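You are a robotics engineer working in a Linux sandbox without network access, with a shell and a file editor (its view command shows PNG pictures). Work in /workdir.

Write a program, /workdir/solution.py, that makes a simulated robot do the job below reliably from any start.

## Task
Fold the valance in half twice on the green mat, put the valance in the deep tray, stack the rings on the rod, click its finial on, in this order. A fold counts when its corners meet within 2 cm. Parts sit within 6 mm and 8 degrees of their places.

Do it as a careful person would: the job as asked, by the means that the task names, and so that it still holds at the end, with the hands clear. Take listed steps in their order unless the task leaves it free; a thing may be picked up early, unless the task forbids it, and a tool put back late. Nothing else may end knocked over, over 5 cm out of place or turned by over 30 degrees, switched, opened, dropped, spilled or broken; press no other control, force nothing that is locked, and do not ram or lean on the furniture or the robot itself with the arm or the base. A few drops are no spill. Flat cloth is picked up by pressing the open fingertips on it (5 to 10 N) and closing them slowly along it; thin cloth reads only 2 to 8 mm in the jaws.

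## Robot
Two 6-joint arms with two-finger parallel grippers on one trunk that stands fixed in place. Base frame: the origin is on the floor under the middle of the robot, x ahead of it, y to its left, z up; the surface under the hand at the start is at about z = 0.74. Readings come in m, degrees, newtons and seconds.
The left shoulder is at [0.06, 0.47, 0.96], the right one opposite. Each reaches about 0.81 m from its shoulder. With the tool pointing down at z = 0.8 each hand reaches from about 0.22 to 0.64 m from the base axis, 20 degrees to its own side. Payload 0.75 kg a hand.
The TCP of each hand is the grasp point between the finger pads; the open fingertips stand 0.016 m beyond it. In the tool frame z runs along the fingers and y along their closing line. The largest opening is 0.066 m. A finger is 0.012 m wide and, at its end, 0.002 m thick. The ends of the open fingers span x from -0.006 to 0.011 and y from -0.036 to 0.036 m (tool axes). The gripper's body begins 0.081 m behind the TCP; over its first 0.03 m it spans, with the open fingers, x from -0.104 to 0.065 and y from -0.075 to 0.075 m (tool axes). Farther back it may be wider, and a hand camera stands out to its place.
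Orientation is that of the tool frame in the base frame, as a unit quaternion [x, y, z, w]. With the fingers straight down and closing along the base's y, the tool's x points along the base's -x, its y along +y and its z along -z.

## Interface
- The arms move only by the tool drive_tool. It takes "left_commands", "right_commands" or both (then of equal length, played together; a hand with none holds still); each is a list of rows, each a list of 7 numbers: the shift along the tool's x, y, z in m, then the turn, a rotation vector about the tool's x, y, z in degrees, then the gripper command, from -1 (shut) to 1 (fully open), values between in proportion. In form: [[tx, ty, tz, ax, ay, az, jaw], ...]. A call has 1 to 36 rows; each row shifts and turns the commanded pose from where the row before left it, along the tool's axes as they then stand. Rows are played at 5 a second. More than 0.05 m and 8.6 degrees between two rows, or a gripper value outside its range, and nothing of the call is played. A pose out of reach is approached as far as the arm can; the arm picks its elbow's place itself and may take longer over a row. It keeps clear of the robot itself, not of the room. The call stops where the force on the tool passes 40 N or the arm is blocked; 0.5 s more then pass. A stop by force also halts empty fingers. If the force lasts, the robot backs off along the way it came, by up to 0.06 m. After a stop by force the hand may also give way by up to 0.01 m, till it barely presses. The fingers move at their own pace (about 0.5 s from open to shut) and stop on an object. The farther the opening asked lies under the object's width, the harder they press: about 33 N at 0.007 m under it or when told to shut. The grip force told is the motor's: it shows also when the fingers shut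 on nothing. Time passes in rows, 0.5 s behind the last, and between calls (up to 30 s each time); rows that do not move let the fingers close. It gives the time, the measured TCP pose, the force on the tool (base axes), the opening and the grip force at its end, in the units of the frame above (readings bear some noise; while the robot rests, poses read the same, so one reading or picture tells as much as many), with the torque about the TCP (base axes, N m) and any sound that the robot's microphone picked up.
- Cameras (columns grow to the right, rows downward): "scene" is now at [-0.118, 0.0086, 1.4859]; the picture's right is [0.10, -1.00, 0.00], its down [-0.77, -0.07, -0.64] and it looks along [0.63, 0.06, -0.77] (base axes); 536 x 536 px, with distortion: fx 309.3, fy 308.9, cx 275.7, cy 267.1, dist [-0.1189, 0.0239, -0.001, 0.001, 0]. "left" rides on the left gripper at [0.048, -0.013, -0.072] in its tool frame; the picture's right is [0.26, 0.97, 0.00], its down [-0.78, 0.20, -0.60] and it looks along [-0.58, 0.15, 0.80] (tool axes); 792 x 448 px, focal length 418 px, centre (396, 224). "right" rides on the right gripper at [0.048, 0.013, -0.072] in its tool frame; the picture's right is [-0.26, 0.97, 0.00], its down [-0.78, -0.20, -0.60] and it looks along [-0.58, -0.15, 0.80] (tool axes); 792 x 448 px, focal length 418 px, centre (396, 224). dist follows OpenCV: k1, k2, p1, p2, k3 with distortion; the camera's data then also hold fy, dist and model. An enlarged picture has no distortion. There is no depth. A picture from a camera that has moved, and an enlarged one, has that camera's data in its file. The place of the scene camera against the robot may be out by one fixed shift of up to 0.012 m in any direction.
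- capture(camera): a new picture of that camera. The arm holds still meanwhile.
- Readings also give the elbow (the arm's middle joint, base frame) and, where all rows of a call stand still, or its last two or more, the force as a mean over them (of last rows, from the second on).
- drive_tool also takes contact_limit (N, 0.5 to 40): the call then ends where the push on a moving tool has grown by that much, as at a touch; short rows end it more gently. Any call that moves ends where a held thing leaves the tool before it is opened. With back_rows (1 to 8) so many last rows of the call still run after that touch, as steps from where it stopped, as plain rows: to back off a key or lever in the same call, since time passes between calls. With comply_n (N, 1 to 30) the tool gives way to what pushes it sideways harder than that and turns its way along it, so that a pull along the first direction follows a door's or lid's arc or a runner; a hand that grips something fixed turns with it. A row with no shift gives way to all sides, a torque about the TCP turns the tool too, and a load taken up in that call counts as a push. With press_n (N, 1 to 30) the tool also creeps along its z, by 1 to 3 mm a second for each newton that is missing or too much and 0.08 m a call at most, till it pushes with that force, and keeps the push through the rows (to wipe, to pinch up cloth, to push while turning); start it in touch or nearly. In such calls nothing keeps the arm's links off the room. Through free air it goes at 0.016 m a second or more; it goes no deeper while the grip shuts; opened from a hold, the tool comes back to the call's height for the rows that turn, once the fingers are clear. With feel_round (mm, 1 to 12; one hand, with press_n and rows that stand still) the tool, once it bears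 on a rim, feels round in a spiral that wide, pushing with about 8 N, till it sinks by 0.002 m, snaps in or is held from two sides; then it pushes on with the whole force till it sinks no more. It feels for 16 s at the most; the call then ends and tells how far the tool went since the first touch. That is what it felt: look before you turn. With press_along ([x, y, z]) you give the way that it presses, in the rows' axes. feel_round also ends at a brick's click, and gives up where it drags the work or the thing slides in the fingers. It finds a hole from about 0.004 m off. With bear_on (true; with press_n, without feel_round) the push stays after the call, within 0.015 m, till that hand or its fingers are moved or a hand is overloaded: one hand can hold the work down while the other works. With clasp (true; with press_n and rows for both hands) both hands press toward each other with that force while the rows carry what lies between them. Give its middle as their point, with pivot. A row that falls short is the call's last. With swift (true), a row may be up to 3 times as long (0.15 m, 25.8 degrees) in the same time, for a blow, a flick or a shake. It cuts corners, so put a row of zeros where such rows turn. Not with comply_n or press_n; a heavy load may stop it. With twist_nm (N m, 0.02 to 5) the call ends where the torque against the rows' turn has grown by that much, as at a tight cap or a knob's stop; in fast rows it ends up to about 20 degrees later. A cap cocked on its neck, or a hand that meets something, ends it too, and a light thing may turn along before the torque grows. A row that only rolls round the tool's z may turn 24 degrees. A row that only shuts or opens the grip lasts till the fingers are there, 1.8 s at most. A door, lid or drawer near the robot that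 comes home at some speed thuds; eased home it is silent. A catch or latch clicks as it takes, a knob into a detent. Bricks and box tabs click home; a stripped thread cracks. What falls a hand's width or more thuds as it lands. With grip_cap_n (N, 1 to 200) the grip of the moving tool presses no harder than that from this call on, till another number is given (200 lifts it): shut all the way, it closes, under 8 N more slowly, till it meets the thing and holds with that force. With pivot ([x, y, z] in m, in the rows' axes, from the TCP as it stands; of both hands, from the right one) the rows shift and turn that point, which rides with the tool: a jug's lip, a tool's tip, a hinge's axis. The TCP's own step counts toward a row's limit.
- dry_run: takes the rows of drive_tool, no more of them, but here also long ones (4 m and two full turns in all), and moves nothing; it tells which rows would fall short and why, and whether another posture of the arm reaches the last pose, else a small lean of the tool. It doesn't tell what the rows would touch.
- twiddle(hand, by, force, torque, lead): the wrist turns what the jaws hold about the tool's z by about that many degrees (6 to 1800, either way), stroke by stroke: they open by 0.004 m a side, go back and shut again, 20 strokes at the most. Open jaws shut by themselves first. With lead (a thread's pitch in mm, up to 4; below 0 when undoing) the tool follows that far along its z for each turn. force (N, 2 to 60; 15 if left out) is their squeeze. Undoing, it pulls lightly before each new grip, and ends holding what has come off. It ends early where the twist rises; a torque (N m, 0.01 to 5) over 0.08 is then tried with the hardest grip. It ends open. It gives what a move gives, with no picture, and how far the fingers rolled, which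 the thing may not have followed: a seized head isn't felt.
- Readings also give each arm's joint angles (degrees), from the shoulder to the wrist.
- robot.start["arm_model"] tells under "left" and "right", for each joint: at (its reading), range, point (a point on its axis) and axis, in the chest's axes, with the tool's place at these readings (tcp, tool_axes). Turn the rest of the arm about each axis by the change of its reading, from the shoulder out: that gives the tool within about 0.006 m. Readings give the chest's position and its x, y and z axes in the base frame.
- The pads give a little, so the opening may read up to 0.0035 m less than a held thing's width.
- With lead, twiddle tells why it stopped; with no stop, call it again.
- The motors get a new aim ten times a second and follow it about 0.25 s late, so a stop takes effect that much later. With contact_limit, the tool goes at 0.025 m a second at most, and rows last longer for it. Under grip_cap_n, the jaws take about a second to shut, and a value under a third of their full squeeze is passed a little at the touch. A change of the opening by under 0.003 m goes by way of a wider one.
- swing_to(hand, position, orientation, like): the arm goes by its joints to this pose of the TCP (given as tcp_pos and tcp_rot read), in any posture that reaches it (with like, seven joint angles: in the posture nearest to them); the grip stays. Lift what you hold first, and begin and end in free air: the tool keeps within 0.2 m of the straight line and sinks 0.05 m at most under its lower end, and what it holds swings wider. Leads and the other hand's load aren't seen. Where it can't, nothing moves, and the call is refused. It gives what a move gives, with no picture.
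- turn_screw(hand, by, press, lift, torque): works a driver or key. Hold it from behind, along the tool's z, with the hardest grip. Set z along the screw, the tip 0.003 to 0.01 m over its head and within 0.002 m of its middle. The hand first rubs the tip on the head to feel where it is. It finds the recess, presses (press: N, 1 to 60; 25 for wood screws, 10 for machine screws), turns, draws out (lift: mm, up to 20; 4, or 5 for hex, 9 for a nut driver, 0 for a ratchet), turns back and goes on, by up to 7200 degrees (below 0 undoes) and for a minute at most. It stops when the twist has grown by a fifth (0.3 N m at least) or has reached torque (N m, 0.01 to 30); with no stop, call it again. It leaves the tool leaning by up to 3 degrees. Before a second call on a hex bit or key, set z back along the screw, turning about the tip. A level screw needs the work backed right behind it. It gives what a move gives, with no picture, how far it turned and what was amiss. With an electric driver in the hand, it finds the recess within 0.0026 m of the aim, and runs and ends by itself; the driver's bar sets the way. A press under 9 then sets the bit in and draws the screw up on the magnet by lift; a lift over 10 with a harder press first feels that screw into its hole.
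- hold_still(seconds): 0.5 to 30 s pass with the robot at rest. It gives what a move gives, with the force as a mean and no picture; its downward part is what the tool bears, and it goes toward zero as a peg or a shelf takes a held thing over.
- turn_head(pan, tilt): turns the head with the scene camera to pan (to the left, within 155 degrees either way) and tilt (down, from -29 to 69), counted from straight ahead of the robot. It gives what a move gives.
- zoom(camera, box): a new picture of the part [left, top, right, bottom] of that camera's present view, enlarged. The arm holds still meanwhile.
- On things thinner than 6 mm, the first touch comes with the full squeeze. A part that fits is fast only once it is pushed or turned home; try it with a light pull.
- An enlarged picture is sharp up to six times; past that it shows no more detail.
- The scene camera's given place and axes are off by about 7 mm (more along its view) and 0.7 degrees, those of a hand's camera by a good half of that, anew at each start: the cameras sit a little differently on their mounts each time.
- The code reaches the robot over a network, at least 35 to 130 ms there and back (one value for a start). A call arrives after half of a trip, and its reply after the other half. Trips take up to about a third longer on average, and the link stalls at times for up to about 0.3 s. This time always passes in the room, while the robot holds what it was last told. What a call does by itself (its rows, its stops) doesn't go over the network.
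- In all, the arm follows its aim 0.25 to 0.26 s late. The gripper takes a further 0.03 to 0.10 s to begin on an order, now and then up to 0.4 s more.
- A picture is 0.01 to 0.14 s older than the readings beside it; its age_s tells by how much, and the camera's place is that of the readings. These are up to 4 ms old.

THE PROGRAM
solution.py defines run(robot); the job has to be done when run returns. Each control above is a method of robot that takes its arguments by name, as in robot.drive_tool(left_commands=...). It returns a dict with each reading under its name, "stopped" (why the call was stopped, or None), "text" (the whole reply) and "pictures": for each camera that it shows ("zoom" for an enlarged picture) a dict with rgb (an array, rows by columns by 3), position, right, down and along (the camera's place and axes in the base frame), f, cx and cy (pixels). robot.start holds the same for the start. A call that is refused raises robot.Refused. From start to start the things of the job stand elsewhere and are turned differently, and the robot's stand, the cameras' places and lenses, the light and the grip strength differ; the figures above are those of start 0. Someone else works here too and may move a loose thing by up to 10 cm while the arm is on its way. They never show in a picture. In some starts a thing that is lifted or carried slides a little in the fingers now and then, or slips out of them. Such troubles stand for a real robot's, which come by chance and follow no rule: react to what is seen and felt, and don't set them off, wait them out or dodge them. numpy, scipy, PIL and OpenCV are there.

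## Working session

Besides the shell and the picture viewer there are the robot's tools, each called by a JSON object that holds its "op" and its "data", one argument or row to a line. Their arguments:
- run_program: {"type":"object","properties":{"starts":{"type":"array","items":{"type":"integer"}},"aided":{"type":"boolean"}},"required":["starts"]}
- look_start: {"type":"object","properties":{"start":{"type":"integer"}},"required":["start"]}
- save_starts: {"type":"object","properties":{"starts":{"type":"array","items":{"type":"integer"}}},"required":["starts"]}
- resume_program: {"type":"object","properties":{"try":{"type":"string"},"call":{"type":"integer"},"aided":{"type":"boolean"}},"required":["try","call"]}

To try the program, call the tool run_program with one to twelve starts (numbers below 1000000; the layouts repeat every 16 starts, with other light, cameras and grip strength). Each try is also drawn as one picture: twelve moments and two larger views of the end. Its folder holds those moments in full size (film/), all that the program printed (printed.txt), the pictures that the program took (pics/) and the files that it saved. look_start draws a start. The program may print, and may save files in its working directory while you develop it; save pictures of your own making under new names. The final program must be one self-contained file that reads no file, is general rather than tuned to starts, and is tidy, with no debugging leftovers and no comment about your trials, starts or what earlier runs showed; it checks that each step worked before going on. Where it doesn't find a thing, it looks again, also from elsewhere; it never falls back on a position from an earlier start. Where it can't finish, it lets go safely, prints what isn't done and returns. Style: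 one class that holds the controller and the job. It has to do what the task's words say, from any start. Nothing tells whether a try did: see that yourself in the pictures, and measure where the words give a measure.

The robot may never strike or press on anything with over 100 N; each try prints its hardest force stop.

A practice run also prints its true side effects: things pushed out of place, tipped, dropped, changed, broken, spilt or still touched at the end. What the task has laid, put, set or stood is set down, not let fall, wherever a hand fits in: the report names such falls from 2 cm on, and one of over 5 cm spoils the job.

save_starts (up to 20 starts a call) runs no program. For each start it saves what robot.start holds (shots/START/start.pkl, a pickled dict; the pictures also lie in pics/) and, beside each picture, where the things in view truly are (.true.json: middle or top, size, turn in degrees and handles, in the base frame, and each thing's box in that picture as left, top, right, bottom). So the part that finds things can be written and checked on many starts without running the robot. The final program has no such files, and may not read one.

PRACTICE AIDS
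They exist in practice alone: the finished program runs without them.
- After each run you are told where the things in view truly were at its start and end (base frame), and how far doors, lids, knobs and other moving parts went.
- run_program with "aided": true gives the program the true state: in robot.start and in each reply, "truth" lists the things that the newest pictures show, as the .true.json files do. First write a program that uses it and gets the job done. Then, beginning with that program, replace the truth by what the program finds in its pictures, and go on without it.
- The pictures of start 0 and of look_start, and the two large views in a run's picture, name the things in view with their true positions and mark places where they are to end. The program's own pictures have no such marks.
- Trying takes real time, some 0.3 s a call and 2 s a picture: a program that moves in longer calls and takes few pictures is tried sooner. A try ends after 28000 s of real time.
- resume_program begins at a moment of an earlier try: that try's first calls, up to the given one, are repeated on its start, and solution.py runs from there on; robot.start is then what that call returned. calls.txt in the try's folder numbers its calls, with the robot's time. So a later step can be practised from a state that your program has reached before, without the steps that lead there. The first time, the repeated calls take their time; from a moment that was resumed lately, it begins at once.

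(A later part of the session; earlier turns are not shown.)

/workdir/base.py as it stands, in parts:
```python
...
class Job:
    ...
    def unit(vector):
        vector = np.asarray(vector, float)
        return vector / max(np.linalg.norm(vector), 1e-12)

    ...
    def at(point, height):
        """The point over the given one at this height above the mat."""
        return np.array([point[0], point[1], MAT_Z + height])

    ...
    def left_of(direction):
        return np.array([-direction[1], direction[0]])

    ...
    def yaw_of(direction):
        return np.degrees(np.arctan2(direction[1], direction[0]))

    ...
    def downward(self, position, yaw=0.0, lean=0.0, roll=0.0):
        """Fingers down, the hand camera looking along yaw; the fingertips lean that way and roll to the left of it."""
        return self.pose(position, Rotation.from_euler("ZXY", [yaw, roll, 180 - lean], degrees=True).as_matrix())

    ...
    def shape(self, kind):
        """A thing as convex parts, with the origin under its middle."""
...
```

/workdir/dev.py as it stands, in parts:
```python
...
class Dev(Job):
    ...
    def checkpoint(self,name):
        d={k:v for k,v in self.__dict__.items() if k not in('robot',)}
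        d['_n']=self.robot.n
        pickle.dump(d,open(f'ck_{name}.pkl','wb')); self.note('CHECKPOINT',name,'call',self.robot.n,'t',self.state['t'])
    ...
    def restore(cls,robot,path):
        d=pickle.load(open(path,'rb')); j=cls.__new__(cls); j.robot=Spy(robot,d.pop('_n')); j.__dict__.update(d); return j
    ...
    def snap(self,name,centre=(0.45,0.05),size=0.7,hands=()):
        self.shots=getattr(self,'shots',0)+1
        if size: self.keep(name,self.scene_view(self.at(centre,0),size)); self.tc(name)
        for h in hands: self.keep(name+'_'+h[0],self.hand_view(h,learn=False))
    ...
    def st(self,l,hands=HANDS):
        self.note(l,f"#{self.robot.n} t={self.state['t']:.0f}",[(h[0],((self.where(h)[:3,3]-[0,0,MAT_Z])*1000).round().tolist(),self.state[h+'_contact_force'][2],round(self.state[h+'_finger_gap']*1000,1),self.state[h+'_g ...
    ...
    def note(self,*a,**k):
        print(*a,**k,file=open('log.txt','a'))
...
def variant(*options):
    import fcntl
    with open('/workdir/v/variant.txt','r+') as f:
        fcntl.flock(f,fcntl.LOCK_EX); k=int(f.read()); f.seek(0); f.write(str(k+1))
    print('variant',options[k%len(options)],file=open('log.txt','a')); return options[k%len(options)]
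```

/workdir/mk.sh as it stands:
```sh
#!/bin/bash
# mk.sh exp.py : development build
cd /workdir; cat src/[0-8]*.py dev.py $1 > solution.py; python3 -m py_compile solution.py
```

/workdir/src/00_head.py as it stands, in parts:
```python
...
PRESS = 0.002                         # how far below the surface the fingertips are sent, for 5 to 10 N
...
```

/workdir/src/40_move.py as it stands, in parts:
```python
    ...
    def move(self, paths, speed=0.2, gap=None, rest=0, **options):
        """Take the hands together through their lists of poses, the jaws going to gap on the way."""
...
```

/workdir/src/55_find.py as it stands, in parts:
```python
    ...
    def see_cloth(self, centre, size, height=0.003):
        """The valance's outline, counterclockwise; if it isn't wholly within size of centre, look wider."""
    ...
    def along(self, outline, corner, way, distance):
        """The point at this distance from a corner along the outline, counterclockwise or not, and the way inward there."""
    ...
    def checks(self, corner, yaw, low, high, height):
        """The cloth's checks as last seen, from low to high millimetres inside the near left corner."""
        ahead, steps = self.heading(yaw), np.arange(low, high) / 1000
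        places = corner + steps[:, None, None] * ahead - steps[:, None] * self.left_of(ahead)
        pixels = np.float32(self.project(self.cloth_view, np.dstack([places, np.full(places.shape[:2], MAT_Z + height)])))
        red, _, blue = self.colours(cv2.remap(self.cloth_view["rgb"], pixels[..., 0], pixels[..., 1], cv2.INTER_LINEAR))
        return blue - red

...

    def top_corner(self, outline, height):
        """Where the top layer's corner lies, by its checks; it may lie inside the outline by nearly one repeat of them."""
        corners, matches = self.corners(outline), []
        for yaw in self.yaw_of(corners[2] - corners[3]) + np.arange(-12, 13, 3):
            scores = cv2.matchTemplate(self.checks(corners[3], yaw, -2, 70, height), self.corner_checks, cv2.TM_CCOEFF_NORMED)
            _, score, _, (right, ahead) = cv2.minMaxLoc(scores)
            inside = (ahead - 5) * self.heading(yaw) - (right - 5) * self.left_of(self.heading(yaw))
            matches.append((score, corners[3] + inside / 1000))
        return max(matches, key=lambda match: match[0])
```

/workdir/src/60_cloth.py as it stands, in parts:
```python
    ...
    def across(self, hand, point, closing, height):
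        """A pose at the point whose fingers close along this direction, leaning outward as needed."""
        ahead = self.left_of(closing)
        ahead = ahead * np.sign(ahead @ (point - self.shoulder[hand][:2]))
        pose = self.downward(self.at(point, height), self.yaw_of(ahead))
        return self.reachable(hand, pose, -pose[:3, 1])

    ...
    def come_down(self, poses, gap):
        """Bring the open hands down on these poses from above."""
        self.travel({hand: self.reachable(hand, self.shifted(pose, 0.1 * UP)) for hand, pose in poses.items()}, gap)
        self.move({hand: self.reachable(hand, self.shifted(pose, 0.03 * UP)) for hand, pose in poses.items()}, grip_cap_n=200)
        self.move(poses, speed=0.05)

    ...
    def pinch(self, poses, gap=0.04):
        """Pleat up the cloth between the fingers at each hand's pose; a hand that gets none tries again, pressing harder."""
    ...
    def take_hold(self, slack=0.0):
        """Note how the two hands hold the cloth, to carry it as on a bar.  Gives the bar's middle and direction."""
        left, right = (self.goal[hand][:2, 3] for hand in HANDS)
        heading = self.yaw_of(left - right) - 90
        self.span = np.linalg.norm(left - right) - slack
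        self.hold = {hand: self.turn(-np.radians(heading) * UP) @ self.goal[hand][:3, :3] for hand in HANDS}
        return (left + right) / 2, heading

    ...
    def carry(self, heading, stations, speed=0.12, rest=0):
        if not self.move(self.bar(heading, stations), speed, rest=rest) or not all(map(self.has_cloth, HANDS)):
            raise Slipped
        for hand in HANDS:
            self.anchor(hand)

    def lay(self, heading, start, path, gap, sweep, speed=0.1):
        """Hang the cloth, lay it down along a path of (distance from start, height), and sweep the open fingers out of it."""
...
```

View /workdir/v/t.png

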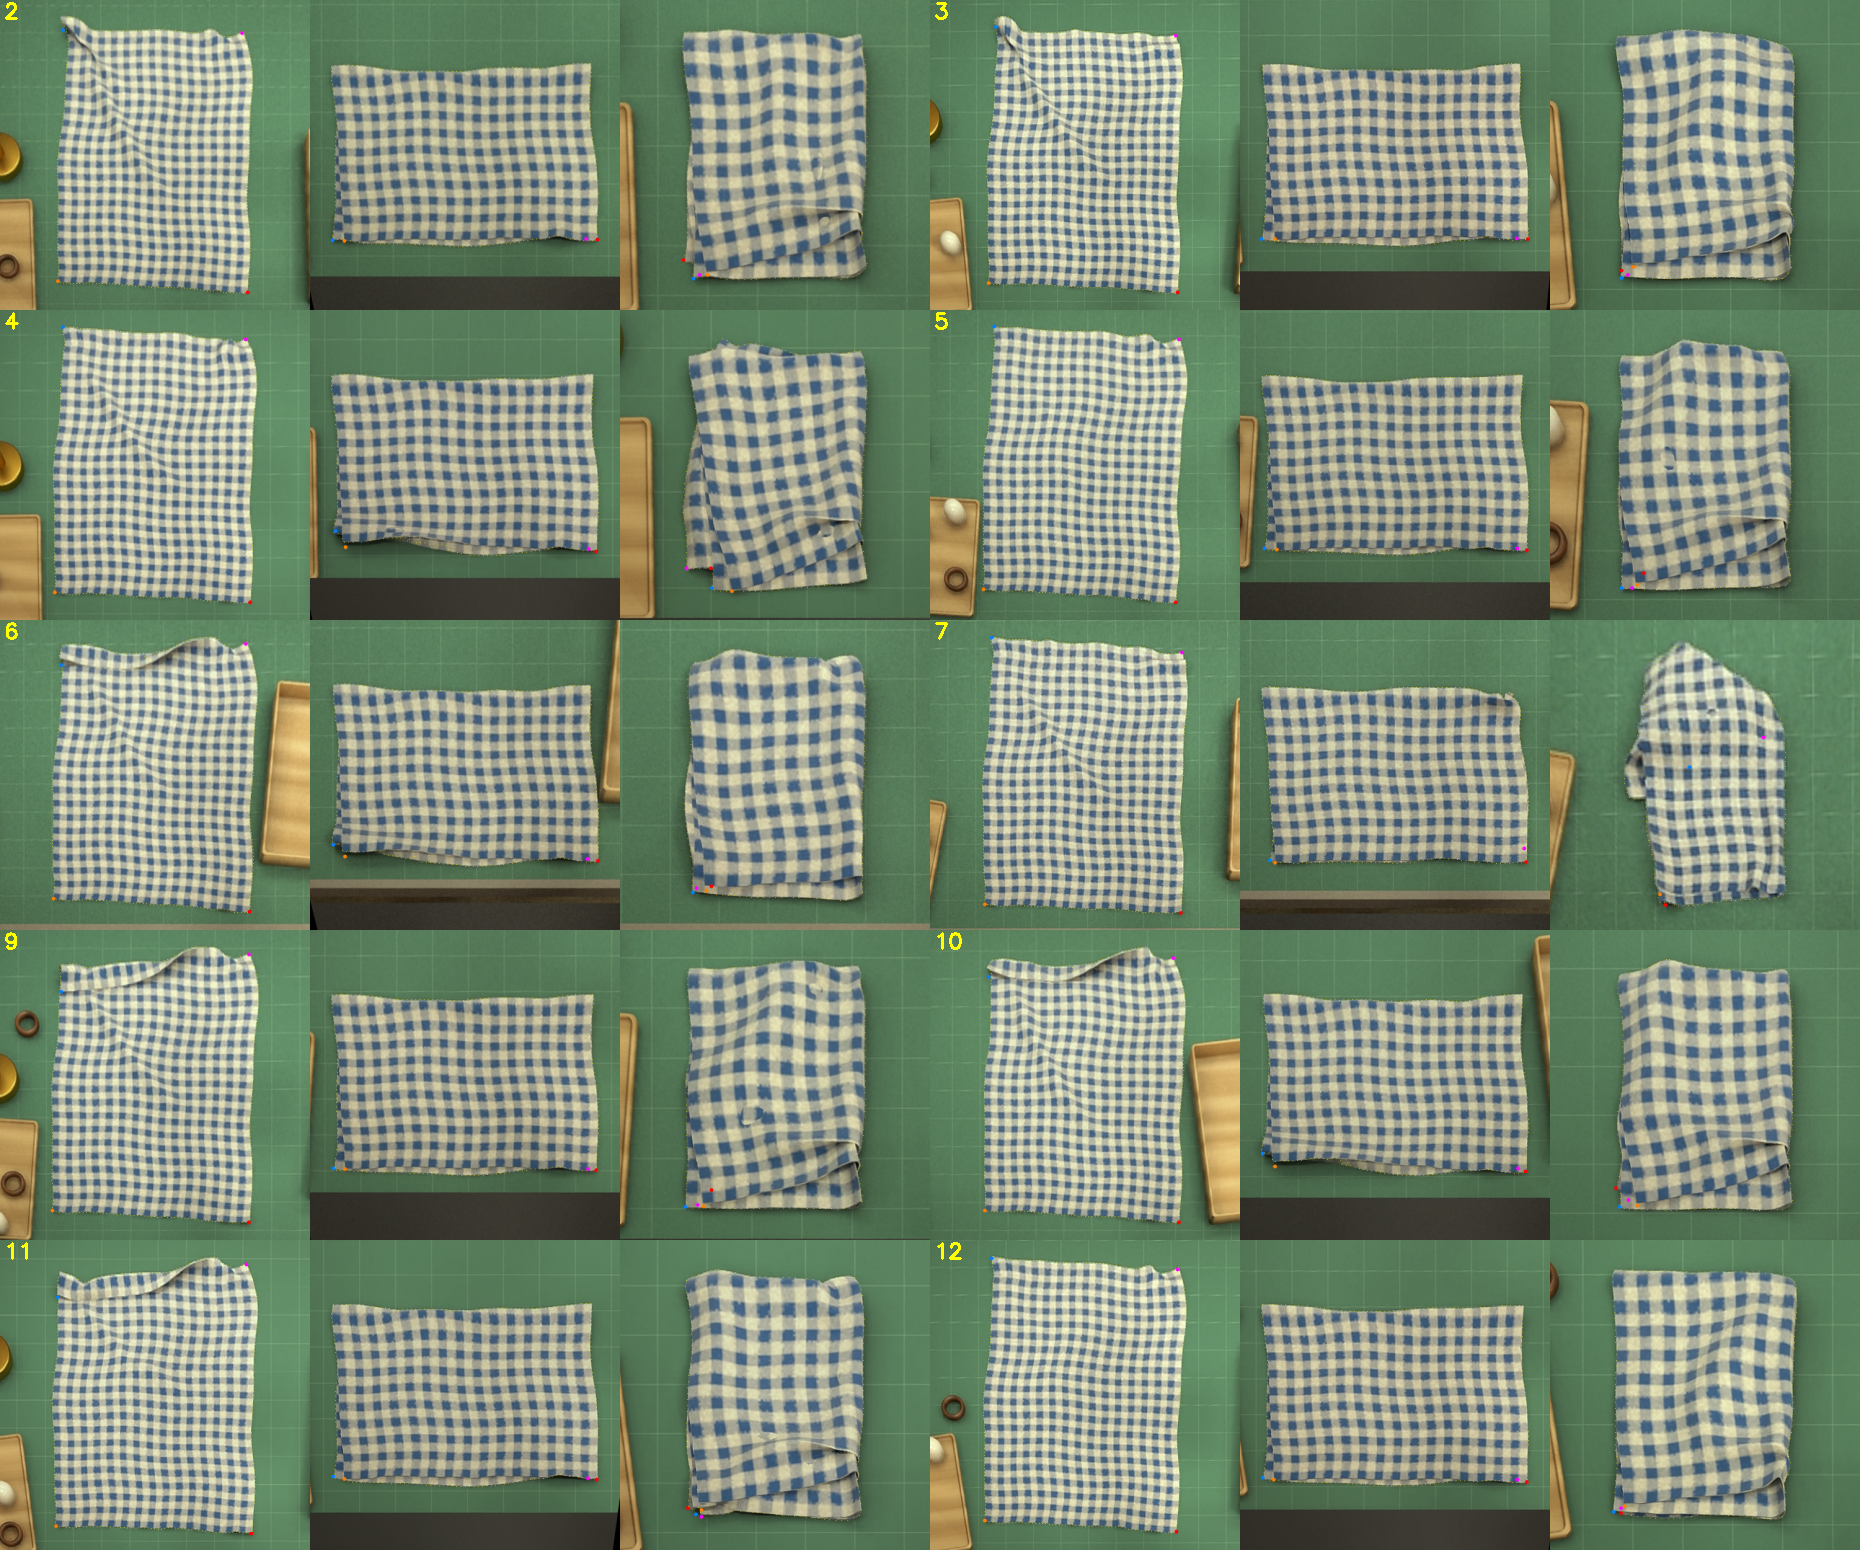

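```bash
cd /workdir; wc -c e1[0-9].py e2[0-9].py e3[0-6].py | head -40; for f in e17 e18 e19 e20 e21 e22; do echo "=== $f"; cut -c1-220 $f.py | head -32; done
```

```text
  429 e10.py
  929 e11.py
 1769 e12.py
 1026 e13.py
  881 e14.py
 1295 e15.py
 1073 e16.py
 1492 e17.py
 1071 e18.py
  994 e19.py
  762 e20.py
 1713 e21.py
 1338 e22.py
 1129 e23.py
 1073 e24.py
  677 e25.py
  728 e26.py
 1331 e27.py
 1151 e28.py
  829 e29.py
  908 e30.py
  239 e31.py
  456 e32.py
  464 e33.py
 1363 e34.py
 1684 e35.py
  240 e36.py
27044 total
=== e17
def run(robot):
    j=Dev.restore(robot,'/workdir/runs/021_start0/ck_fold1.pkl'); j.verbose=False
    k=j.see_cloth((0.4,0.04),0.55); o=k['outline']
    A,D,FL,FR=[j.extreme(o,d) for d in ((-1,-1),(-1,1),(1,1),(1,-1))]; print(np.r_[A,D,FL,FR]*1000)
    n,tn=j.along(o,A,-1,np.linalg.norm(A-D)/2,0.026); f,tf=j.along(o,FR,1,np.linalg.norm(FR-FL)/2,0.016); print(n*1000,f*1000)
    hd=np.degrees(np.arctan2(*(f-n)[::-1]))
    L=j.downward(j.at(f,-0.002),hd); R=j.downward(j.at(n,-0.002),hd+180)
    P={'left':j.reachable('left',L,-L[:3,1]),'right':R}
    j.move({'left':j.downward(j.at((0.45,0.2),0.15),0),'right':[j.downward(j.at((0.3,-0.1),0.15),120)][0]})
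    j.pleat2(P,gap=0.044)
    span=j.take(hd-90)+0.003; m=(f+n)/2
    j.tour(j.bar(m,hd-90,0.10,span),j.bar(m,-90,0.20,span),speed=0.12)
    j.st('lift'); j.snap('lift',(0.45,0.03),0.7,HANDS)
    x=m[0]+0.0
    j.tour(j.bar((x,0.13),-90,0.185,span),speed=0.12,rest=4); j.st('hang')
    j.checkpoint('hang')
    j.tour(j.bar((x,0.118),-90,0.16,span),j.bar((x,0.04),-90,0.10,span),j.bar((x,-0.02),-90,0.045,span),j.bar((x,-0.05),-90,0.014,span),speed=0.1)
    j.st('laid'); j.snap('laid',(0.4,0.03),0.5)
    j.grip(HANDS,0.028,2)
    j.tour(j.bar((x,-0.08),-90,0.025,span),j.bar((x,-0.08),-90,0.1,span),speed=0.1)
    j.move({'left':j.downward(j.at((0.45,0.25),0.15),0),'right':j.downward(j.at((0.3,-0.15),0.15),120)})
    j.move({h:j.rest_pose(h) for h in HANDS})
    j.snap('done',(0.4,0.03),0.4); j.spread()
    j.checkpoint('fold2')
=== e18
def run(robot):
    j=Dev.restore(robot,'/workdir/runs/021_start0/ck_fold1.pkl'); j.verbose=False
    for n,V in enumerate(({'left':(0.28,0.16,-0.006,0.044),'right':(0.28,-0.10,-0.002,0.06)},{'left':(0.28,0.12,-0.010,0.044),'right':(0.28,-0.07,-0.006,0.06)})):
        P={h:j.downward(j.at(v[:2],v[2]),0) for h,v in V.items()}
        j.move({h:j.shifted(p,0.08*UP) for h,p in P.items()})
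        j.play({h:[(j.between(j.goal[h],j.downward(j.at(V[h][:2],0.02)),k),V[h][3]) for k in (0.5,1,1)] for h in V})
        j.move(P,speed=0.05); j.st('down')
        if not j.grip(HANDS,0.012,8): j.grip(HANDS,0.012,2)
        j.snap(f'a{n}',(0,0),0,HANDS)
        if not j.grip(HANDS,0.003,2): j.grip(HANDS,0.003,2)
        j.grip(HANDS,0.0,3,grip_cap_n=8); j.st('shut')
        j.move({h:j.downward(j.at(V[h][:2],0.07)) for h in V},speed=0.1); j.st('lift')
        j.snap(f'b{n}',(0.3,0.03),0.5,HANDS)
        j.move({h:j.downward(j.at(V[h][:2],0.004)) for h in V},speed=0.1)
        j.grip(HANDS,0.044,4)
        j.move({h:j.downward(j.at(V[h][:2],0.07)) for h in V},speed=0.1)
=== e19
def run(robot):
    j=Dev.restore(robot,'/workdir/runs/021_start0/ck_fold1.pkl'); j.verbose=False
    n,f=np.array([0.2485,0.0303]),np.array([0.4916,0.035]); d=j.unit(f-n)
    hd=np.degrees(np.arctan2(*d[::-1]))
    j.straddle({'left':(f,-d,0.022),'right':(n,d,0.032)},lean=15)
    j.snap('shut',(0.4,0.03),0.5,HANDS)
    span=j.take(hd-90)+0.003; m=(j.goal['left']+j.goal['right'])[:2,3]/2; print(span)
    j.tour(j.bar(m,hd-90,0.10,span),j.bar(m,-90,0.20,span),speed=0.12)
    j.st('lift'); j.snap('lift',(0.45,0.03),0.7,HANDS)
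    x=m[0]+0.0
    j.tour(j.bar((x,0.13),-90,0.195,span),speed=0.12,rest=4); j.st('hang')
    j.checkpoint('hang')
    j.tour(j.bar((x,0.118),-90,0.17,span),j.bar((x,0.04),-90,0.11,span),j.bar((x,-0.02),-90,0.05,span),j.bar((x,-0.055),-90,0.016,span),speed=0.1)
    j.st('laid'); j.snap('laid',(0.4,0.03),0.5)
    j.let_go({'left':d,'right':-d})
    j.move({h:j.rest_pose(h) for h in HANDS})
    j.snap('done',(0.4,0.03),0.4); j.spread()
    j.checkpoint('fold2')
=== e20
def run(robot):
    j=Dev.restore(robot,'/workdir/runs/021_start0/ck_fold1.pkl'); j.verbose=False
    X=np.array([1.0,0])
    for n,(H,tilt) in enumerate((({'left':(np.array([0.254,0.17]),X,0.040),'right':(np.array([0.254,-0.11]),X,0.048)},5),({'left':(np.array([0.2485,0.06]),X,0.046)},0),({'right':(np.array([0.25,-0.02]),X,0.046)},10))):
        j.straddle(H,gap=0.06,tilt=tilt,cap=12,rows=9)
        j.snap(f'a{n}',(0,0),0,H)
        G=dict(j.goal)
        j.move({h:j.shifted(G[h],[0.01,0,0.05]) for h in H},speed=0.1); j.st('lift',H)
        j.snap(f'b{n}',(0.3,0.03),0.5,H)
        j.move({h:j.shifted(G[h],0.01*UP) for h in H},speed=0.1)
        j.let_go({h:-X for h in H})
        j.move({h:j.rest_pose(h) for h in H})
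    j.snap('end',(0.36,0.03),0.5)
=== e21
def run(robot):
    j=Dev.restore(robot,'/workdir/runs/021_start0/ck_fold1.pkl'); j.verbose=False
    n,f=np.array([0.2485,0.0303]),np.array([0.4916,0.035]); d=j.unit(f-n)
    hd=np.degrees(np.arctan2(*d[::-1]))
    R=lambda s,z:j.downward(j.at(n+s*d,z),hd+180)
    L=j.downward(j.at(f-0.018*d,-0.002),hd); L=j.reachable('left',L,-L[:3,1])
    j.move({'left':j.downward(j.at((0.45,0.2),0.15),0),'right':[j.downward(j.at((0.3,-0.1),0.15),120)][0]})
    j.move({'right':[R(0.03,0.08),R(0.03,0.03)]},gap=0.04); j.move({'right':R(0.03,0.001)},speed=0.05); j.st('on')
    j.move({'right':R(0.062,0.001)},speed=0.03); j.st('dragged')
    j.move({'right':[R(0.062,0.025),R(0.015,0.03)]},speed=0.1)
    pass
    j.pleat2({'left':L,'right':R(0.015,-0.002)},gap=0.04)
    j.snap('shut',(0,0),0,HANDS)
    if min(j.state[h+"_finger_gap"] for h in HANDS)<0.0005: return
    span=j.take(hd-90)+0.002; m=(j.goal['left']+j.goal['right'])[:2,3]/2; print(span)
    j.tour(j.bar(m,hd-90,0.10,span),j.bar(m,-90,0.20,span),speed=0.12)
    j.st('lift'); j.snap('lift',(0.45,0.03),0.7,HANDS)
    x=m[0]+0.0
    j.tour(j.bar((x,0.13),-90,0.185,span),speed=0.12,rest=4); j.st('hang')
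    j.checkpoint('hang')
    j.tour(j.bar((x,0.118),-90,0.16,span),j.bar((x,0.04),-90,0.10,span),j.bar((x,-0.02),-90,0.045,span),j.bar((x,-0.05),-90,0.014,span),speed=0.1)
    j.st('laid'); j.snap('laid',(0.4,0.03),0.5)
    j.grip(HANDS,0.028,2)
    j.tour(j.bar((x,-0.08),-90,0.025,span),j.bar((x,-0.08),-90,0.1,span),speed=0.1)
    j.move({'left':j.downward(j.at((0.45,0.25),0.15),0),'right':j.downward(j.at((0.3,-0.15),0.15),120)})
    j.move({h:j.rest_pose(h) for h in HANDS})
    j.snap('done',(0.4,0.03),0.4); j.spread()
    j.checkpoint('fold2')
=== e22
def run(robot):
    j=Dev.restore(robot,'/workdir/runs/028_start0/ck_fold2.pkl'); j.verbose=False
    k=j.see_cloth((0.38,0.03),0.4); o=k['outline']
    Q=[j.extreme(o,d) for d in ((-1,-1),(-1,1),(1,1),(1,-1))]; print(np.ravel(Q)*1000)
    p,t=j.along(o,Q[0],-1,np.linalg.norm(Q[3]-Q[0])/2,0); p2,t2=j.along(o,Q[0],1,np.linalg.norm(Q[3]-Q[0])/2,0); print(p,t,p2,t2)
    p=p2; inward=j.left_of(j.unit(Q[3]-Q[0])); h='right'
    j.straddle({h:(p,inward,0.032)},gap=0.046,tilt=5,z=0.0015,cap=12)
    j.snap('shut',(0,0),0,[h])
    G=j.goal[h]; T=np.array([0.425,-0.344]); w=np.array([np.cos(np.radians(-102)),np.sin(np.radians(-102))])
    R=j.turn(np.radians(-12)*UP)@G[:3,:3]
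    j.move({h:j.shifted(G,[0,0,0.06])},speed=0.1); j.st('lift',[h]); j.snap('l1',(0.38,0.0),0.45)
    j.checkpoint('held')
    j.move({h:[j.shifted(G,[0,0.02,0.14]),j.shifted(G,[0,0.02,0.26])]},speed=0.12); j.st('lift',[h]); j.snap('l2',(0.42,0.0),0.6)
    j.move({h:j.pose(j.at(T-0.09*w,0.25),R)},speed=0.15,rest=4)
    j.move({h:[j.pose(j.at(T+a*w,z),R) for a,z in ((-0.08,0.2),(0.0,0.13),(0.05,0.07),(0.075,0.02))]},speed=0.1); j.snap('laid',T,0.45)
    j.shut({h:j.shifted(j.goal[h],np.r_[0.014*w,0])},0.03,3)
    j.move({h:j.shifted(j.goal[h],[0,0,0.1])},speed=0.1)
    j.move({h:j.downward(j.at((0.35,-0.05),0.2),45)})
    j.snap('done',T,0.45); j.spread()
```

```bash
cd /workdir; for s in 3 10 12; do echo == $s; grep -E '^(TRUTH (f1|f2|in|home)|top|press)' runs/053_start$s/log.txt | cut -c1-130; done; grep CHECK runs/053_start{5,12,3}/log.txt | grep -E 'fold1|flat'
```

```text
== 3
TRUTH f1 [[271, -154, 2], [272, -139, 1], [271, 216, 1], [271, 197, 3]] top 0.754 open 0.51 gaps [15, 19, 370, 351, 355, 336]
TRUTH f2 [[273, 195, 1], [269, 189, 3], [266, 195, 5], [277, 183, 9]] top 0.768 open 0.26 gaps [7, 17, 8, 15, 7, 12]
top 0.98 [11.7 13.4]
press #71 t=136 [('l', [297.0, 149.0, 3.0], 6.0, 30.2, 0.2)]
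TRUTH f2 [[268, 197, 1], [265, 191, 3], [262, 198, 5], [271, 185, 8]] top 0.768 open 0.26 gaps [7, 16, 7, 14, 8, 10]
top 0.98 [ 9.7 12.5]
press #78 t=146 [('l', [292.0, 149.0, 3.0], 7.2, 30.2, 0.3)]
TRUTH f2 [[267, 200, 1], [263, 194, 3], [260, 201, 5], [267, 188, 8]] top 0.768 open 0.25 gaps [7, 15, 8, 14, 8, 9]
top 0.99 [ 6.4 13.4]
TRUTH in [[259, -73, 6], [254, -70, 8], [256, -60, 6], [264, -77, 14]] top 0.778 open 0.26 gaps [6, 20, 13, 10, 10, 14]
TRUTH home [[292, -307, 6], [288, -305, 8], [290, -294, 6], [297, -313, 14]] top 0.778 open 0.26 gaps [5, 22, 13, 11, 11, 13]
top 0.98 [ 7.8 17.3]
press #119 t=224 [('r', [314.0, -348.0, 8.0], 7.6, 29.8, 0.1)]
TRUTH home [[292, -306, 6], [288, -303, 8], [290, -291, 6], [298, -305, 13]] top 0.779 open 0.26 gaps [5, 18, 15, 9, 12, 11]
top 0.99 [ 9.4 13.1]
press #126 t=233 [('r', [316.0, -342.0, 8.0], 15.1, 29.8, 0.0)]
TRUTH home [[292, -305, 6], [288, -301, 8], [291, -289, 6], [298, -301, 12]] top 0.779 open 0.26 gaps [6, 15, 16, 9, 13, 11]
top 0.99 [ 8.4 13.2]
== 10
TRUTH f1 [[262, -132, 1], [267, -121, 1], [287, 232, 1], [269, 215, 16]] top 0.76 open 0.5 gaps [12, 29, 365, 347, 354, 336]
TRUTH f2 [[281, 210, 1], [269, 197, 2], [262, 206, 1], [263, 188, 7]] top 0.766 open 0.25 gaps [18, 19, 19, 29, 11, 12]
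top 0.99 [ 2.8 17.8]
press #71 t=134 [('l', [283.0, 151.0, 4.0], 6.3, 30.4, 0.2)]
TRUTH f2 [[283, 216, 1], [271, 205, 2], [263, 213, 1], [265, 197, 6]] top 0.766 open 0.25 gaps [16, 17, 20, 27, 11, 11]
top 0.98 [ 3.7 15.7]
press #78 t=145 [('l', [284.0, 160.0, 4.0], 9.2, 30.4, 0.0)]
TRUTH f2 [[284, 220, 1], [271, 208, 2], [264, 217, 1], [265, 202, 6]] top 0.766 open 0.26 gaps [18, 16, 20, 27, 11, 9]
top 0.99 [ 2.5 13.8]
TRUTH in [[267, -50, 6], [262, -60, 8], [258, -52, 7], [263, -66, 14]] top 0.777 open 0.25 gaps [11, 16, 9, 18, 9, 9]
TRUTH home [[301, -220, 6], [297, -231, 8], [291, -224, 7], [298, -237, 14]] top 0.777 open 0.25 gaps [12, 16, 11, 19, 9, 9]
top 0.97 [ 4.3 14.5]
press #116 t=221 [('r', [318.0, -273.0, 8.0], 15.8, 30.4, 0.0)]
TRUTH home [[302, -218, 6], [298, -229, 7], [293, -222, 7], [299, -232, 14]] top 0.776 open 0.25 gaps [12, 14, 10, 16, 9, 8]
top 0.97 [ 5.2 13.4]
press #123 t=230 [('r', [322.0, -267.0, 8.0], 10.3, 30.4, 0.1)]
TRUTH home [[303, -217, 6], [299, -227, 7], [294, -220, 8], [300, -230, 14]] top 0.776 open 0.25 gaps [11, 13, 10, 16, 9, 8]
top 0.97 [ 6.  12.2]
== 12
TRUTH f1 [[256, -150, 2], [260, -137, 1], [262, 217, 1], [260, 201, 3]] top 0.755 open 0.5 gaps [14, 16, 367, 351, 354, 338]
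TRUTH f2 [[262, 188, 1], [267, 188, 3], [263, 195, 5], [269, 184, 8]] top 0.769 open 0.26 gaps [5, 13, 8, 11, 8, 7]
top 0.99 [ 5.6 10.7]
press #74 t=133 [('l', [286.0, 148.0, 4.0], 7.6, 29.9, 0.5)]
TRUTH f2 [[262, 189, 1], [267, 189, 3], [263, 196, 5], [269, 184, 8]] top 0.769 open 0.26 gaps [5, 14, 8, 11, 8, 7]
top 0.99 [ 5.6 11.7]
press #81 t=142 [('l', [288.0, 149.0, 4.0], 6.3, 29.9, 0.5)]
TRUTH f2 [[261, 191, 1], [267, 190, 3], [263, 197, 5], [268, 186, 8]] top 0.769 open 0.26 gaps [6, 12, 7, 11, 8, 6]
top 0.99 [ 5.6 11.7]
TRUTH in [[239, -95, 6], [249, -90, 8], [248, -72, 6], [254, -88, 12]] top 0.784 open 0.26 gaps [11, 18, 25, 18, 18, 7]
TRUTH home [[304, -332, 6], [315, -327, 8], [314, -309, 6], [320, -325, 12]] top 0.784 open 0.26 gaps [12, 18, 25, 18, 18, 7]
top 0.98 [ 5.8 16.5]
press #122 t=220 [('r', [340.0, -359.0, 8.0], 9.3, 30.4, 0.1)]
TRUTH home [[305, -330, 6], [315, -324, 8], [315, -305, 6], [321, -318, 11]] top 0.781 open 0.26 gaps [12, 15, 27, 21, 19, 9]
top 0.98 [ 6.3 12.4]
press #129 t=229 [('r', [341.0, -353.0, 8.0], 14.5, 30.4, 0.1)]
TRUTH home [[305, -329, 6], [315, -322, 8], [315, -303, 6], [320, -315, 12]] top 0.781 open 0.26 gaps [12, 14, 28, 21, 19, 9]
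top 0.98 [ 6.3 12.4]
runs/053_start5/log.txt:CHECKPOINT flat call 37 t 51.9
runs/053_start5/log.txt:CHECKPOINT fold1 call 49 t 84.6
runs/053_start12/log.txt:CHECKPOINT flat call 37 t 53.1
runs/053_start12/log.txt:CHECKPOINT fold1 call 49 t 85.3
runs/053_start3/log.txt:CHECKPOINT flat call 37 t 53.1
runs/053_start3/log.txt:CHECKPOINT fold1 call 49 t 81.7
```

```bash
cd /workdir; python3 - <<'E'
def sub(f,a,b):
    s=open(f).read(); assert a in s,(f,a); open(f,'w').write(s.replace(a,b))
sub('src/55_find.py','''    def top_corner(self, outline, height):''','''    def bare_strip(self, edge, ahead):
        """How far the top layer's near edge lies behind this point of the outline, by its checks."""
        scores = cv2.matchTemplate(self.checks(edge + 0.035 * self.left_of(ahead), self.yaw_of(ahead), -2, 70, 0.004),
                                   self.corner_checks, cv2.TM_CCOEFF_NORMED)
        return (cv2.minMaxLoc(scores)[3][1] - 5) / 1000

    def top_corner(self, outline, height):''')
E
cat > e38.py <<'E'
def run(robot):
    V=variant(dict(to=0,inset=0.001,lean=0),dict(to=0.014,inset=0.004,lean=0),dict(to=0,inset=0.004,lean=18))
    j=Dev.restore(robot,'/workdir/runs/053_start12/ck_fold1.pkl'); self=j
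    j.stage='f1'; outline=j.see_cloth((0.38,j.lane),0.5)
    corners = self.corners(outline)
    near, far = (self.along(outline, corners[start], 1, np.linalg.norm(corners[start] - corners[end]) / 2)[0] for start, end in ((3, 0), (1, 2)))
    ahead = self.unit(far - near); near=near+0.004*self.left_of(ahead)
    bare=j.bare_strip(near,ahead); j.note('near',near*1000,'bare',bare)
    def over(distance, height, lean=0):
        return self.downward(self.at(near + distance * ahead, height), self.yaw_of(-ahead),lean)
    if V['to']>bare:
        self.come_down({"right": over(bare+0.012, 0.001)}, 0.04)
        self.move({"right": over(V['to']+0.014, 0.001)}, speed=0.03,rest=1); j.st('dragged',['right'])
        self.move({"right": over(V['to']+0.014, 0.025)}, speed=0.1)
        self.move({"right": over(V['inset'], 0.03)}, speed=0.1,rest=1); j.snap('dragged',size=0,hands=['right'])
    j.pinch({"right": over(V['inset'], -PRESS+0.0015*(V['lean']>0),V['lean'])})
    j.snap('pinched',size=0,hands=['right'])
    if V['lean']: j.move({'right':over(V['inset'],0.003)})
    j.pinch({"left": self.across("left", far - 0.018 * ahead, self.left_of(ahead), -PRESS)})
    middle, heading = self.take_hold(-0.002)
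    self.carry(heading, [(*middle, 0.08)]); j.snap('lift',(0.38,j.lane),0.55,['right','left'])
    self.carry(-90, [(*middle, 0.2)])
    self.lay(-90, np.array([middle[0], self.lane + 0.157]), [(-0.018, 0.185), (-0.006, 0.16), (0.072, 0.1), (0.132, 0.045), (0.162, 0.014)],0.028, [(0.192, 0.025), (0.192, 0.1)])
    j.checkpoint('fold2'); j.stage='f2'; j.see_cloth((0.38,j.lane+0.08),0.4)
E
echo -n 0 > v/variant.txt; ./mk.sh e38.py
```

```text
(no output)
```

{"op": "resume_program", "data": {
  "try": "053_start12",
  "call": 49,
  "aided": true
}}

```text
start 12: the program ran to its end; ended at 131 s after 23 calls; force stops 0; side effects: none; picture: runs/054_start12/film.png
truly, at the start (base frame, m): valance middle [0.434, 0.011, 0.746], its own corners [[0.379, -0.011, 0.742], [0.331, -0.235, 0.745], [0.425, 0.037, 0.754], [0.553, 0.255, 0.742]], 60% lying open; green mat top [0.612, 0.019, 0.74], turned -90.0 degrees; order tray top [0.443, -0.374, 0.745], turned -93.0 degrees; curtain ring rod middle [0.564, 0.403, 0.785], turned -23.0 degrees; curtain ring middle [0.34, 0.377, 0.75], turned -72.0 degrees; curtain ring middle [0.371, 0.544, 0.745], turned -168.0 degrees; curtain ring middle [0.493, 0.271, 0.745], turned -88.0 degrees; curtain ring middle [0.276, 0.366, 0.75], turned 33.0 degrees; curtain ring middle [0.32, 0.465, 0.745], turned 135.0 degrees; ball finial middle [0.408, 0.304, 0.76], turned -81.0 degrees; curtain ring tray middle [0.331, 0.327, 0.744], turned -81.0 degrees
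truly, at the end (base frame, m): valance middle [0.376, 0.106, 0.745], its own corners [[0.269, 0.2, 0.741], [0.263, 0.187, 0.743], [0.258, 0.194, 0.743], [0.26, 0.175, 0.747]], 26% lying open; green mat top [0.612, 0.019, 0.74], turned -90.0 degrees; order tray top [0.443, -0.374, 0.745], turned -93.0 degrees; curtain ring rod middle [0.564, 0.403, 0.785], turned -23.0 degrees; curtain ring middle [0.34, 0.377, 0.75], turned -72.0 degrees; curtain ring middle [0.371, 0.544, 0.745], turned -168.0 degrees; curtain ring middle [0.493, 0.271, 0.745], turned -88.0 degrees; curtain ring middle [0.276, 0.366, 0.75], turned 33.0 degrees; curtain ring middle [0.32, 0.465, 0.745], turned 135.0 degrees; ball finial middle [0.408, 0.304, 0.76], turned -81.0 degrees; curtain ring tray middle [0.331, 0.327, 0.744], turned -81.0 degrees; deep tray middle [0.443, -0.374, 0.755], turned -93.0 degrees; bobbin case middle [0.35, -0.62, 0.747], turned -90.0 degrees; hem guide middle [0.275, -0.664, 0.748], turned -90.0 degrees; bobbin cover middle [0.445, -0.625, 0.758], turned -90.0 degrees; wound bobbin middle [0.35, -0.69, 0.746], turned -90.0 degrees
```

{"op": "resume_program", "data": {
  "try": "053_start12",
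  "call": 49,
  "aided": true
}}

```text
start 12: the program ran to its end; ended at 142 s after 30 calls; force stops 0; side effects: none; picture: runs/055_start12/film.png
truly, at the start (base frame, m): valance middle [0.434, 0.011, 0.746], its own corners [[0.379, -0.011, 0.742], [0.331, -0.235, 0.745], [0.425, 0.037, 0.754], [0.553, 0.255, 0.742]], 60% lying open; green mat top [0.612, 0.019, 0.74], turned -90.0 degrees; order tray top [0.443, -0.374, 0.745], turned -93.0 degrees; curtain ring rod middle [0.564, 0.403, 0.785], turned -23.0 degrees; curtain ring middle [0.34, 0.377, 0.75], turned -72.0 degrees; curtain ring middle [0.371, 0.544, 0.745], turned -168.0 degrees; curtain ring middle [0.493, 0.271, 0.745], turned -88.0 degrees; curtain ring middle [0.276, 0.366, 0.75], turned 33.0 degrees; curtain ring middle [0.32, 0.465, 0.745], turned 135.0 degrees; ball finial middle [0.408, 0.304, 0.76], turned -81.0 degrees; curtain ring tray middle [0.331, 0.327, 0.744], turned -81.0 degrees
truly, at the end (base frame, m): valance middle [0.416, 0.116, 0.755], its own corners [[0.268, 0.178, 0.741], [0.367, 0.089, 0.741], [0.421, 0.125, 0.741], [0.254, 0.173, 0.744]], 28% lying open; green mat top [0.612, 0.019, 0.74], turned -90.0 degrees; order tray top [0.443, -0.374, 0.745], turned -93.0 degrees; curtain ring rod middle [0.564, 0.403, 0.785], turned -23.0 degrees; curtain ring middle [0.34, 0.377, 0.75], turned -72.0 degrees; curtain ring middle [0.371, 0.544, 0.745], turned -168.0 degrees; curtain ring middle [0.493, 0.271, 0.745], turned -88.0 degrees; curtain ring middle [0.276, 0.366, 0.75], turned 33.0 degrees; curtain ring middle [0.32, 0.465, 0.745], turned 135.0 degrees; ball finial middle [0.408, 0.304, 0.76], turned -81.0 degrees; curtain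 ring tray middle [0.331, 0.327, 0.744], turned -81.0 degrees; deep tray middle [0.443, -0.374, 0.755], turned -93.0 degrees; bobbin case middle [0.35, -0.62, 0.747], turned -90.0 degrees; hem guide middle [0.275, -0.664, 0.748], turned -90.0 degrees; bobbin cover middle [0.445, -0.625, 0.758], turned -90.0 degrees; wound bobbin middle [0.35, -0.69, 0.746], turned -90.0 degrees
```

{"op": "resume_program", "data": {
  "try": "053_start12",
  "call": 49,
  "aided": true
}}

```text
start 12: the program ran to its end; ended at 138 s after 24 calls; force stops 0; side effects: none; picture: runs/056_start12/film.png
truly, at the start (base frame, m): valance middle [0.434, 0.011, 0.746], its own corners [[0.379, -0.011, 0.742], [0.331, -0.235, 0.745], [0.425, 0.037, 0.754], [0.553, 0.255, 0.742]], 60% lying open; green mat top [0.612, 0.019, 0.74], turned -90.0 degrees; order tray top [0.443, -0.374, 0.745], turned -93.0 degrees; curtain ring rod middle [0.564, 0.403, 0.785], turned -23.0 degrees; curtain ring middle [0.34, 0.377, 0.75], turned -72.0 degrees; curtain ring middle [0.371, 0.544, 0.745], turned -168.0 degrees; curtain ring middle [0.493, 0.271, 0.745], turned -88.0 degrees; curtain ring middle [0.276, 0.366, 0.75], turned 33.0 degrees; curtain ring middle [0.32, 0.465, 0.745], turned 135.0 degrees; ball finial middle [0.408, 0.304, 0.76], turned -81.0 degrees; curtain ring tray middle [0.331, 0.327, 0.744], turned -81.0 degrees
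truly, at the end (base frame, m): valance middle [0.415, 0.115, 0.752], its own corners [[0.262, 0.142, 0.741], [0.387, 0.065, 0.741], [0.41, 0.142, 0.741], [0.259, 0.174, 0.745]], 27% lying open; green mat top [0.612, 0.019, 0.74], turned -90.0 degrees; order tray top [0.443, -0.374, 0.745], turned -93.0 degrees; curtain ring rod middle [0.564, 0.403, 0.785], turned -23.0 degrees; curtain ring middle [0.34, 0.377, 0.75], turned -72.0 degrees; curtain ring middle [0.371, 0.544, 0.745], turned -168.0 degrees; curtain ring middle [0.493, 0.271, 0.745], turned -88.0 degrees; curtain ring middle [0.276, 0.366, 0.75], turned 33.0 degrees; curtain ring middle [0.32, 0.465, 0.745], turned 135.0 degrees; ball finial middle [0.408, 0.304, 0.76], turned -81.0 degrees; curtain ring tray middle [0.331, 0.327, 0.744], turned -81.0 degrees; deep tray middle [0.443, -0.374, 0.755], turned -93.0 degrees; bobbin case middle [0.35, -0.62, 0.747], turned -90.0 degrees; hem guide middle [0.275, -0.664, 0.748], turned -90.0 degrees; bobbin cover middle [0.445, -0.625, 0.758], turned -90.0 degrees; wound bobbin middle [0.35, -0.69, 0.746], turned -90.0 degrees
```

```bash
cd /workdir; cat > ms.py <<'E'
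import sys,glob,cv2,numpy as np,os
pat,H=sys.argv[1],int(sys.argv[2]); rows=[]
for run in sum((sorted(glob.glob(f'/workdir/runs/{a}*'),key=lambda r:int(r.split('start')[-1])) for a in sys.argv[3:]),[]):
    r=[]
    for f in sorted(sum((glob.glob(run+'/'+p) for p in pat.split(',')),[])):
        im=cv2.imread(f); k=H/im.shape[0]; im=cv2.resize(im,(round(im.shape[1]*k),H),interpolation=cv2.INTER_AREA)
        cv2.putText(im,(os.path.basename(run).replace('start','')+' ' if not r else '')+os.path.basename(f)[1:-4],(4,14),0,0.45,(0,255,255),1); r.append(im)
    if r: rows.append(np.hstack(r))
W=max(r.shape[1] for r in rows); rows=[cv2.copyMakeBorder(r,0,0,0,W-r.shape[1]+3,0) for r in rows]
n=max(1,1950//W); rows+=[rows[0]*0]*(-len(rows)%n)
cv2.imwrite('/workdir/v/t.png',np.vstack([np.hstack(rows[i:i+n]) for i in range(0,len(rows),n)]))
E
for r in 054 055 056; do grep -v -E 'STOP|corners|CHECK' runs/${r}_*/log.txt | cut -c1-150; done; python3 ms.py 's*_r.png,s*lift.png,s*lift_l.png,s1[2-9]_cloth.png' 240 054 055 056
```

```text
variant {'to': 0, 'inset': 0.001, 'lean': 0}
TRUTH f1 [[256, -150, 2], [260, -137, 1], [262, 217, 1], [260, 201, 3]] top 0.755 open 0.5 gaps [14, 16, 367, 351, 354, 338]
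near [251.5  37.6] bare 0.01
pinched #55 t=99 [('r', [253.0, 41.0, 2.0], 9.1, 2.6, 8.6)]
pinched #61 t=112 [('l', [477.0, 32.0, 2.0], 3.9, 2.3, 7.5)]
TRUTH lift [[254, -107, 1], [254, -90, 1], [256, 168, 1], [254, 148, 3]] top 0.836 open 0.39 gaps [17, 20, 275, 255, 258, 238]
TRUTH f2 [[269, 199, 1], [263, 186, 3], [258, 193, 3], [260, 174, 7]] top 0.767 open 0.26 gaps [14, 20, 13, 27, 9, 13]
variant {'to': 0.014, 'inset': 0.004, 'lean': 0}
TRUTH f1 [[256, -150, 2], [260, -137, 1], [262, 217, 1], [260, 201, 3]] top 0.755 open 0.5 gaps [14, 16, 367, 351, 354, 338]
near [251.5  37.6] bare 0.01
dragged #54 t=94 [('r', [277.0, 40.0, 3.0], 2.3, 39.8, 0.1)]
pinched #62 t=109 [('r', [256.0, 44.0, 3.0], 8.9, 2.3, 8.3)]
pinched #68 t=119 [('l', [481.0, 31.0, 2.0], 6.4, 4.4, 6.4)]
TRUTH lift [[253, -109, 1], [268, -113, 1], [286, 198, 1], [255, 155, 1]] top 0.832 open 0.43 gaps [16, 53, 309, 264, 312, 268]
TRUTH f2 [[268, 177, 1], [367, 88, 1], [421, 124, 1], [254, 172, 4]] top 0.792 open 0.28 gaps [133, 174, 162, 15, 65, 141]
variant {'to': 0, 'inset': 0.004, 'lean': 18}
TRUTH f1 [[256, -150, 2], [260, -137, 1], [262, 217, 1], [260, 201, 3]] top 0.755 open 0.5 gaps [14, 16, 367, 351, 354, 338]
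near [251.5  37.6] bare 0.01
pinched #55 t=103 [('r', [257.0, 44.0, 5.0], 5.9, 2.3, 8.3)]
pinched #62 t=115 [('l', [477.0, 32.0, 2.0], 2.8, 2.3, 7.8)]
TRUTH lift [[255, -103, 1], [272, -112, 1], [284, 196, 1], [257, 148, 1]] top 0.835 open 0.42 gaps [19, 55, 300, 251, 308, 260]
TRUTH f2 [[262, 141, 1], [387, 64, 1], [410, 141, 1], [259, 173, 5]] top 0.788 open 0.27 gaps [147, 154, 148, 32, 80, 168]
```

```bash
cd /workdir; python3 ms.py 's*_r.png,s*lift.png,s*lift_l.png' 240 054 055 056
```

```text
(no output)
```

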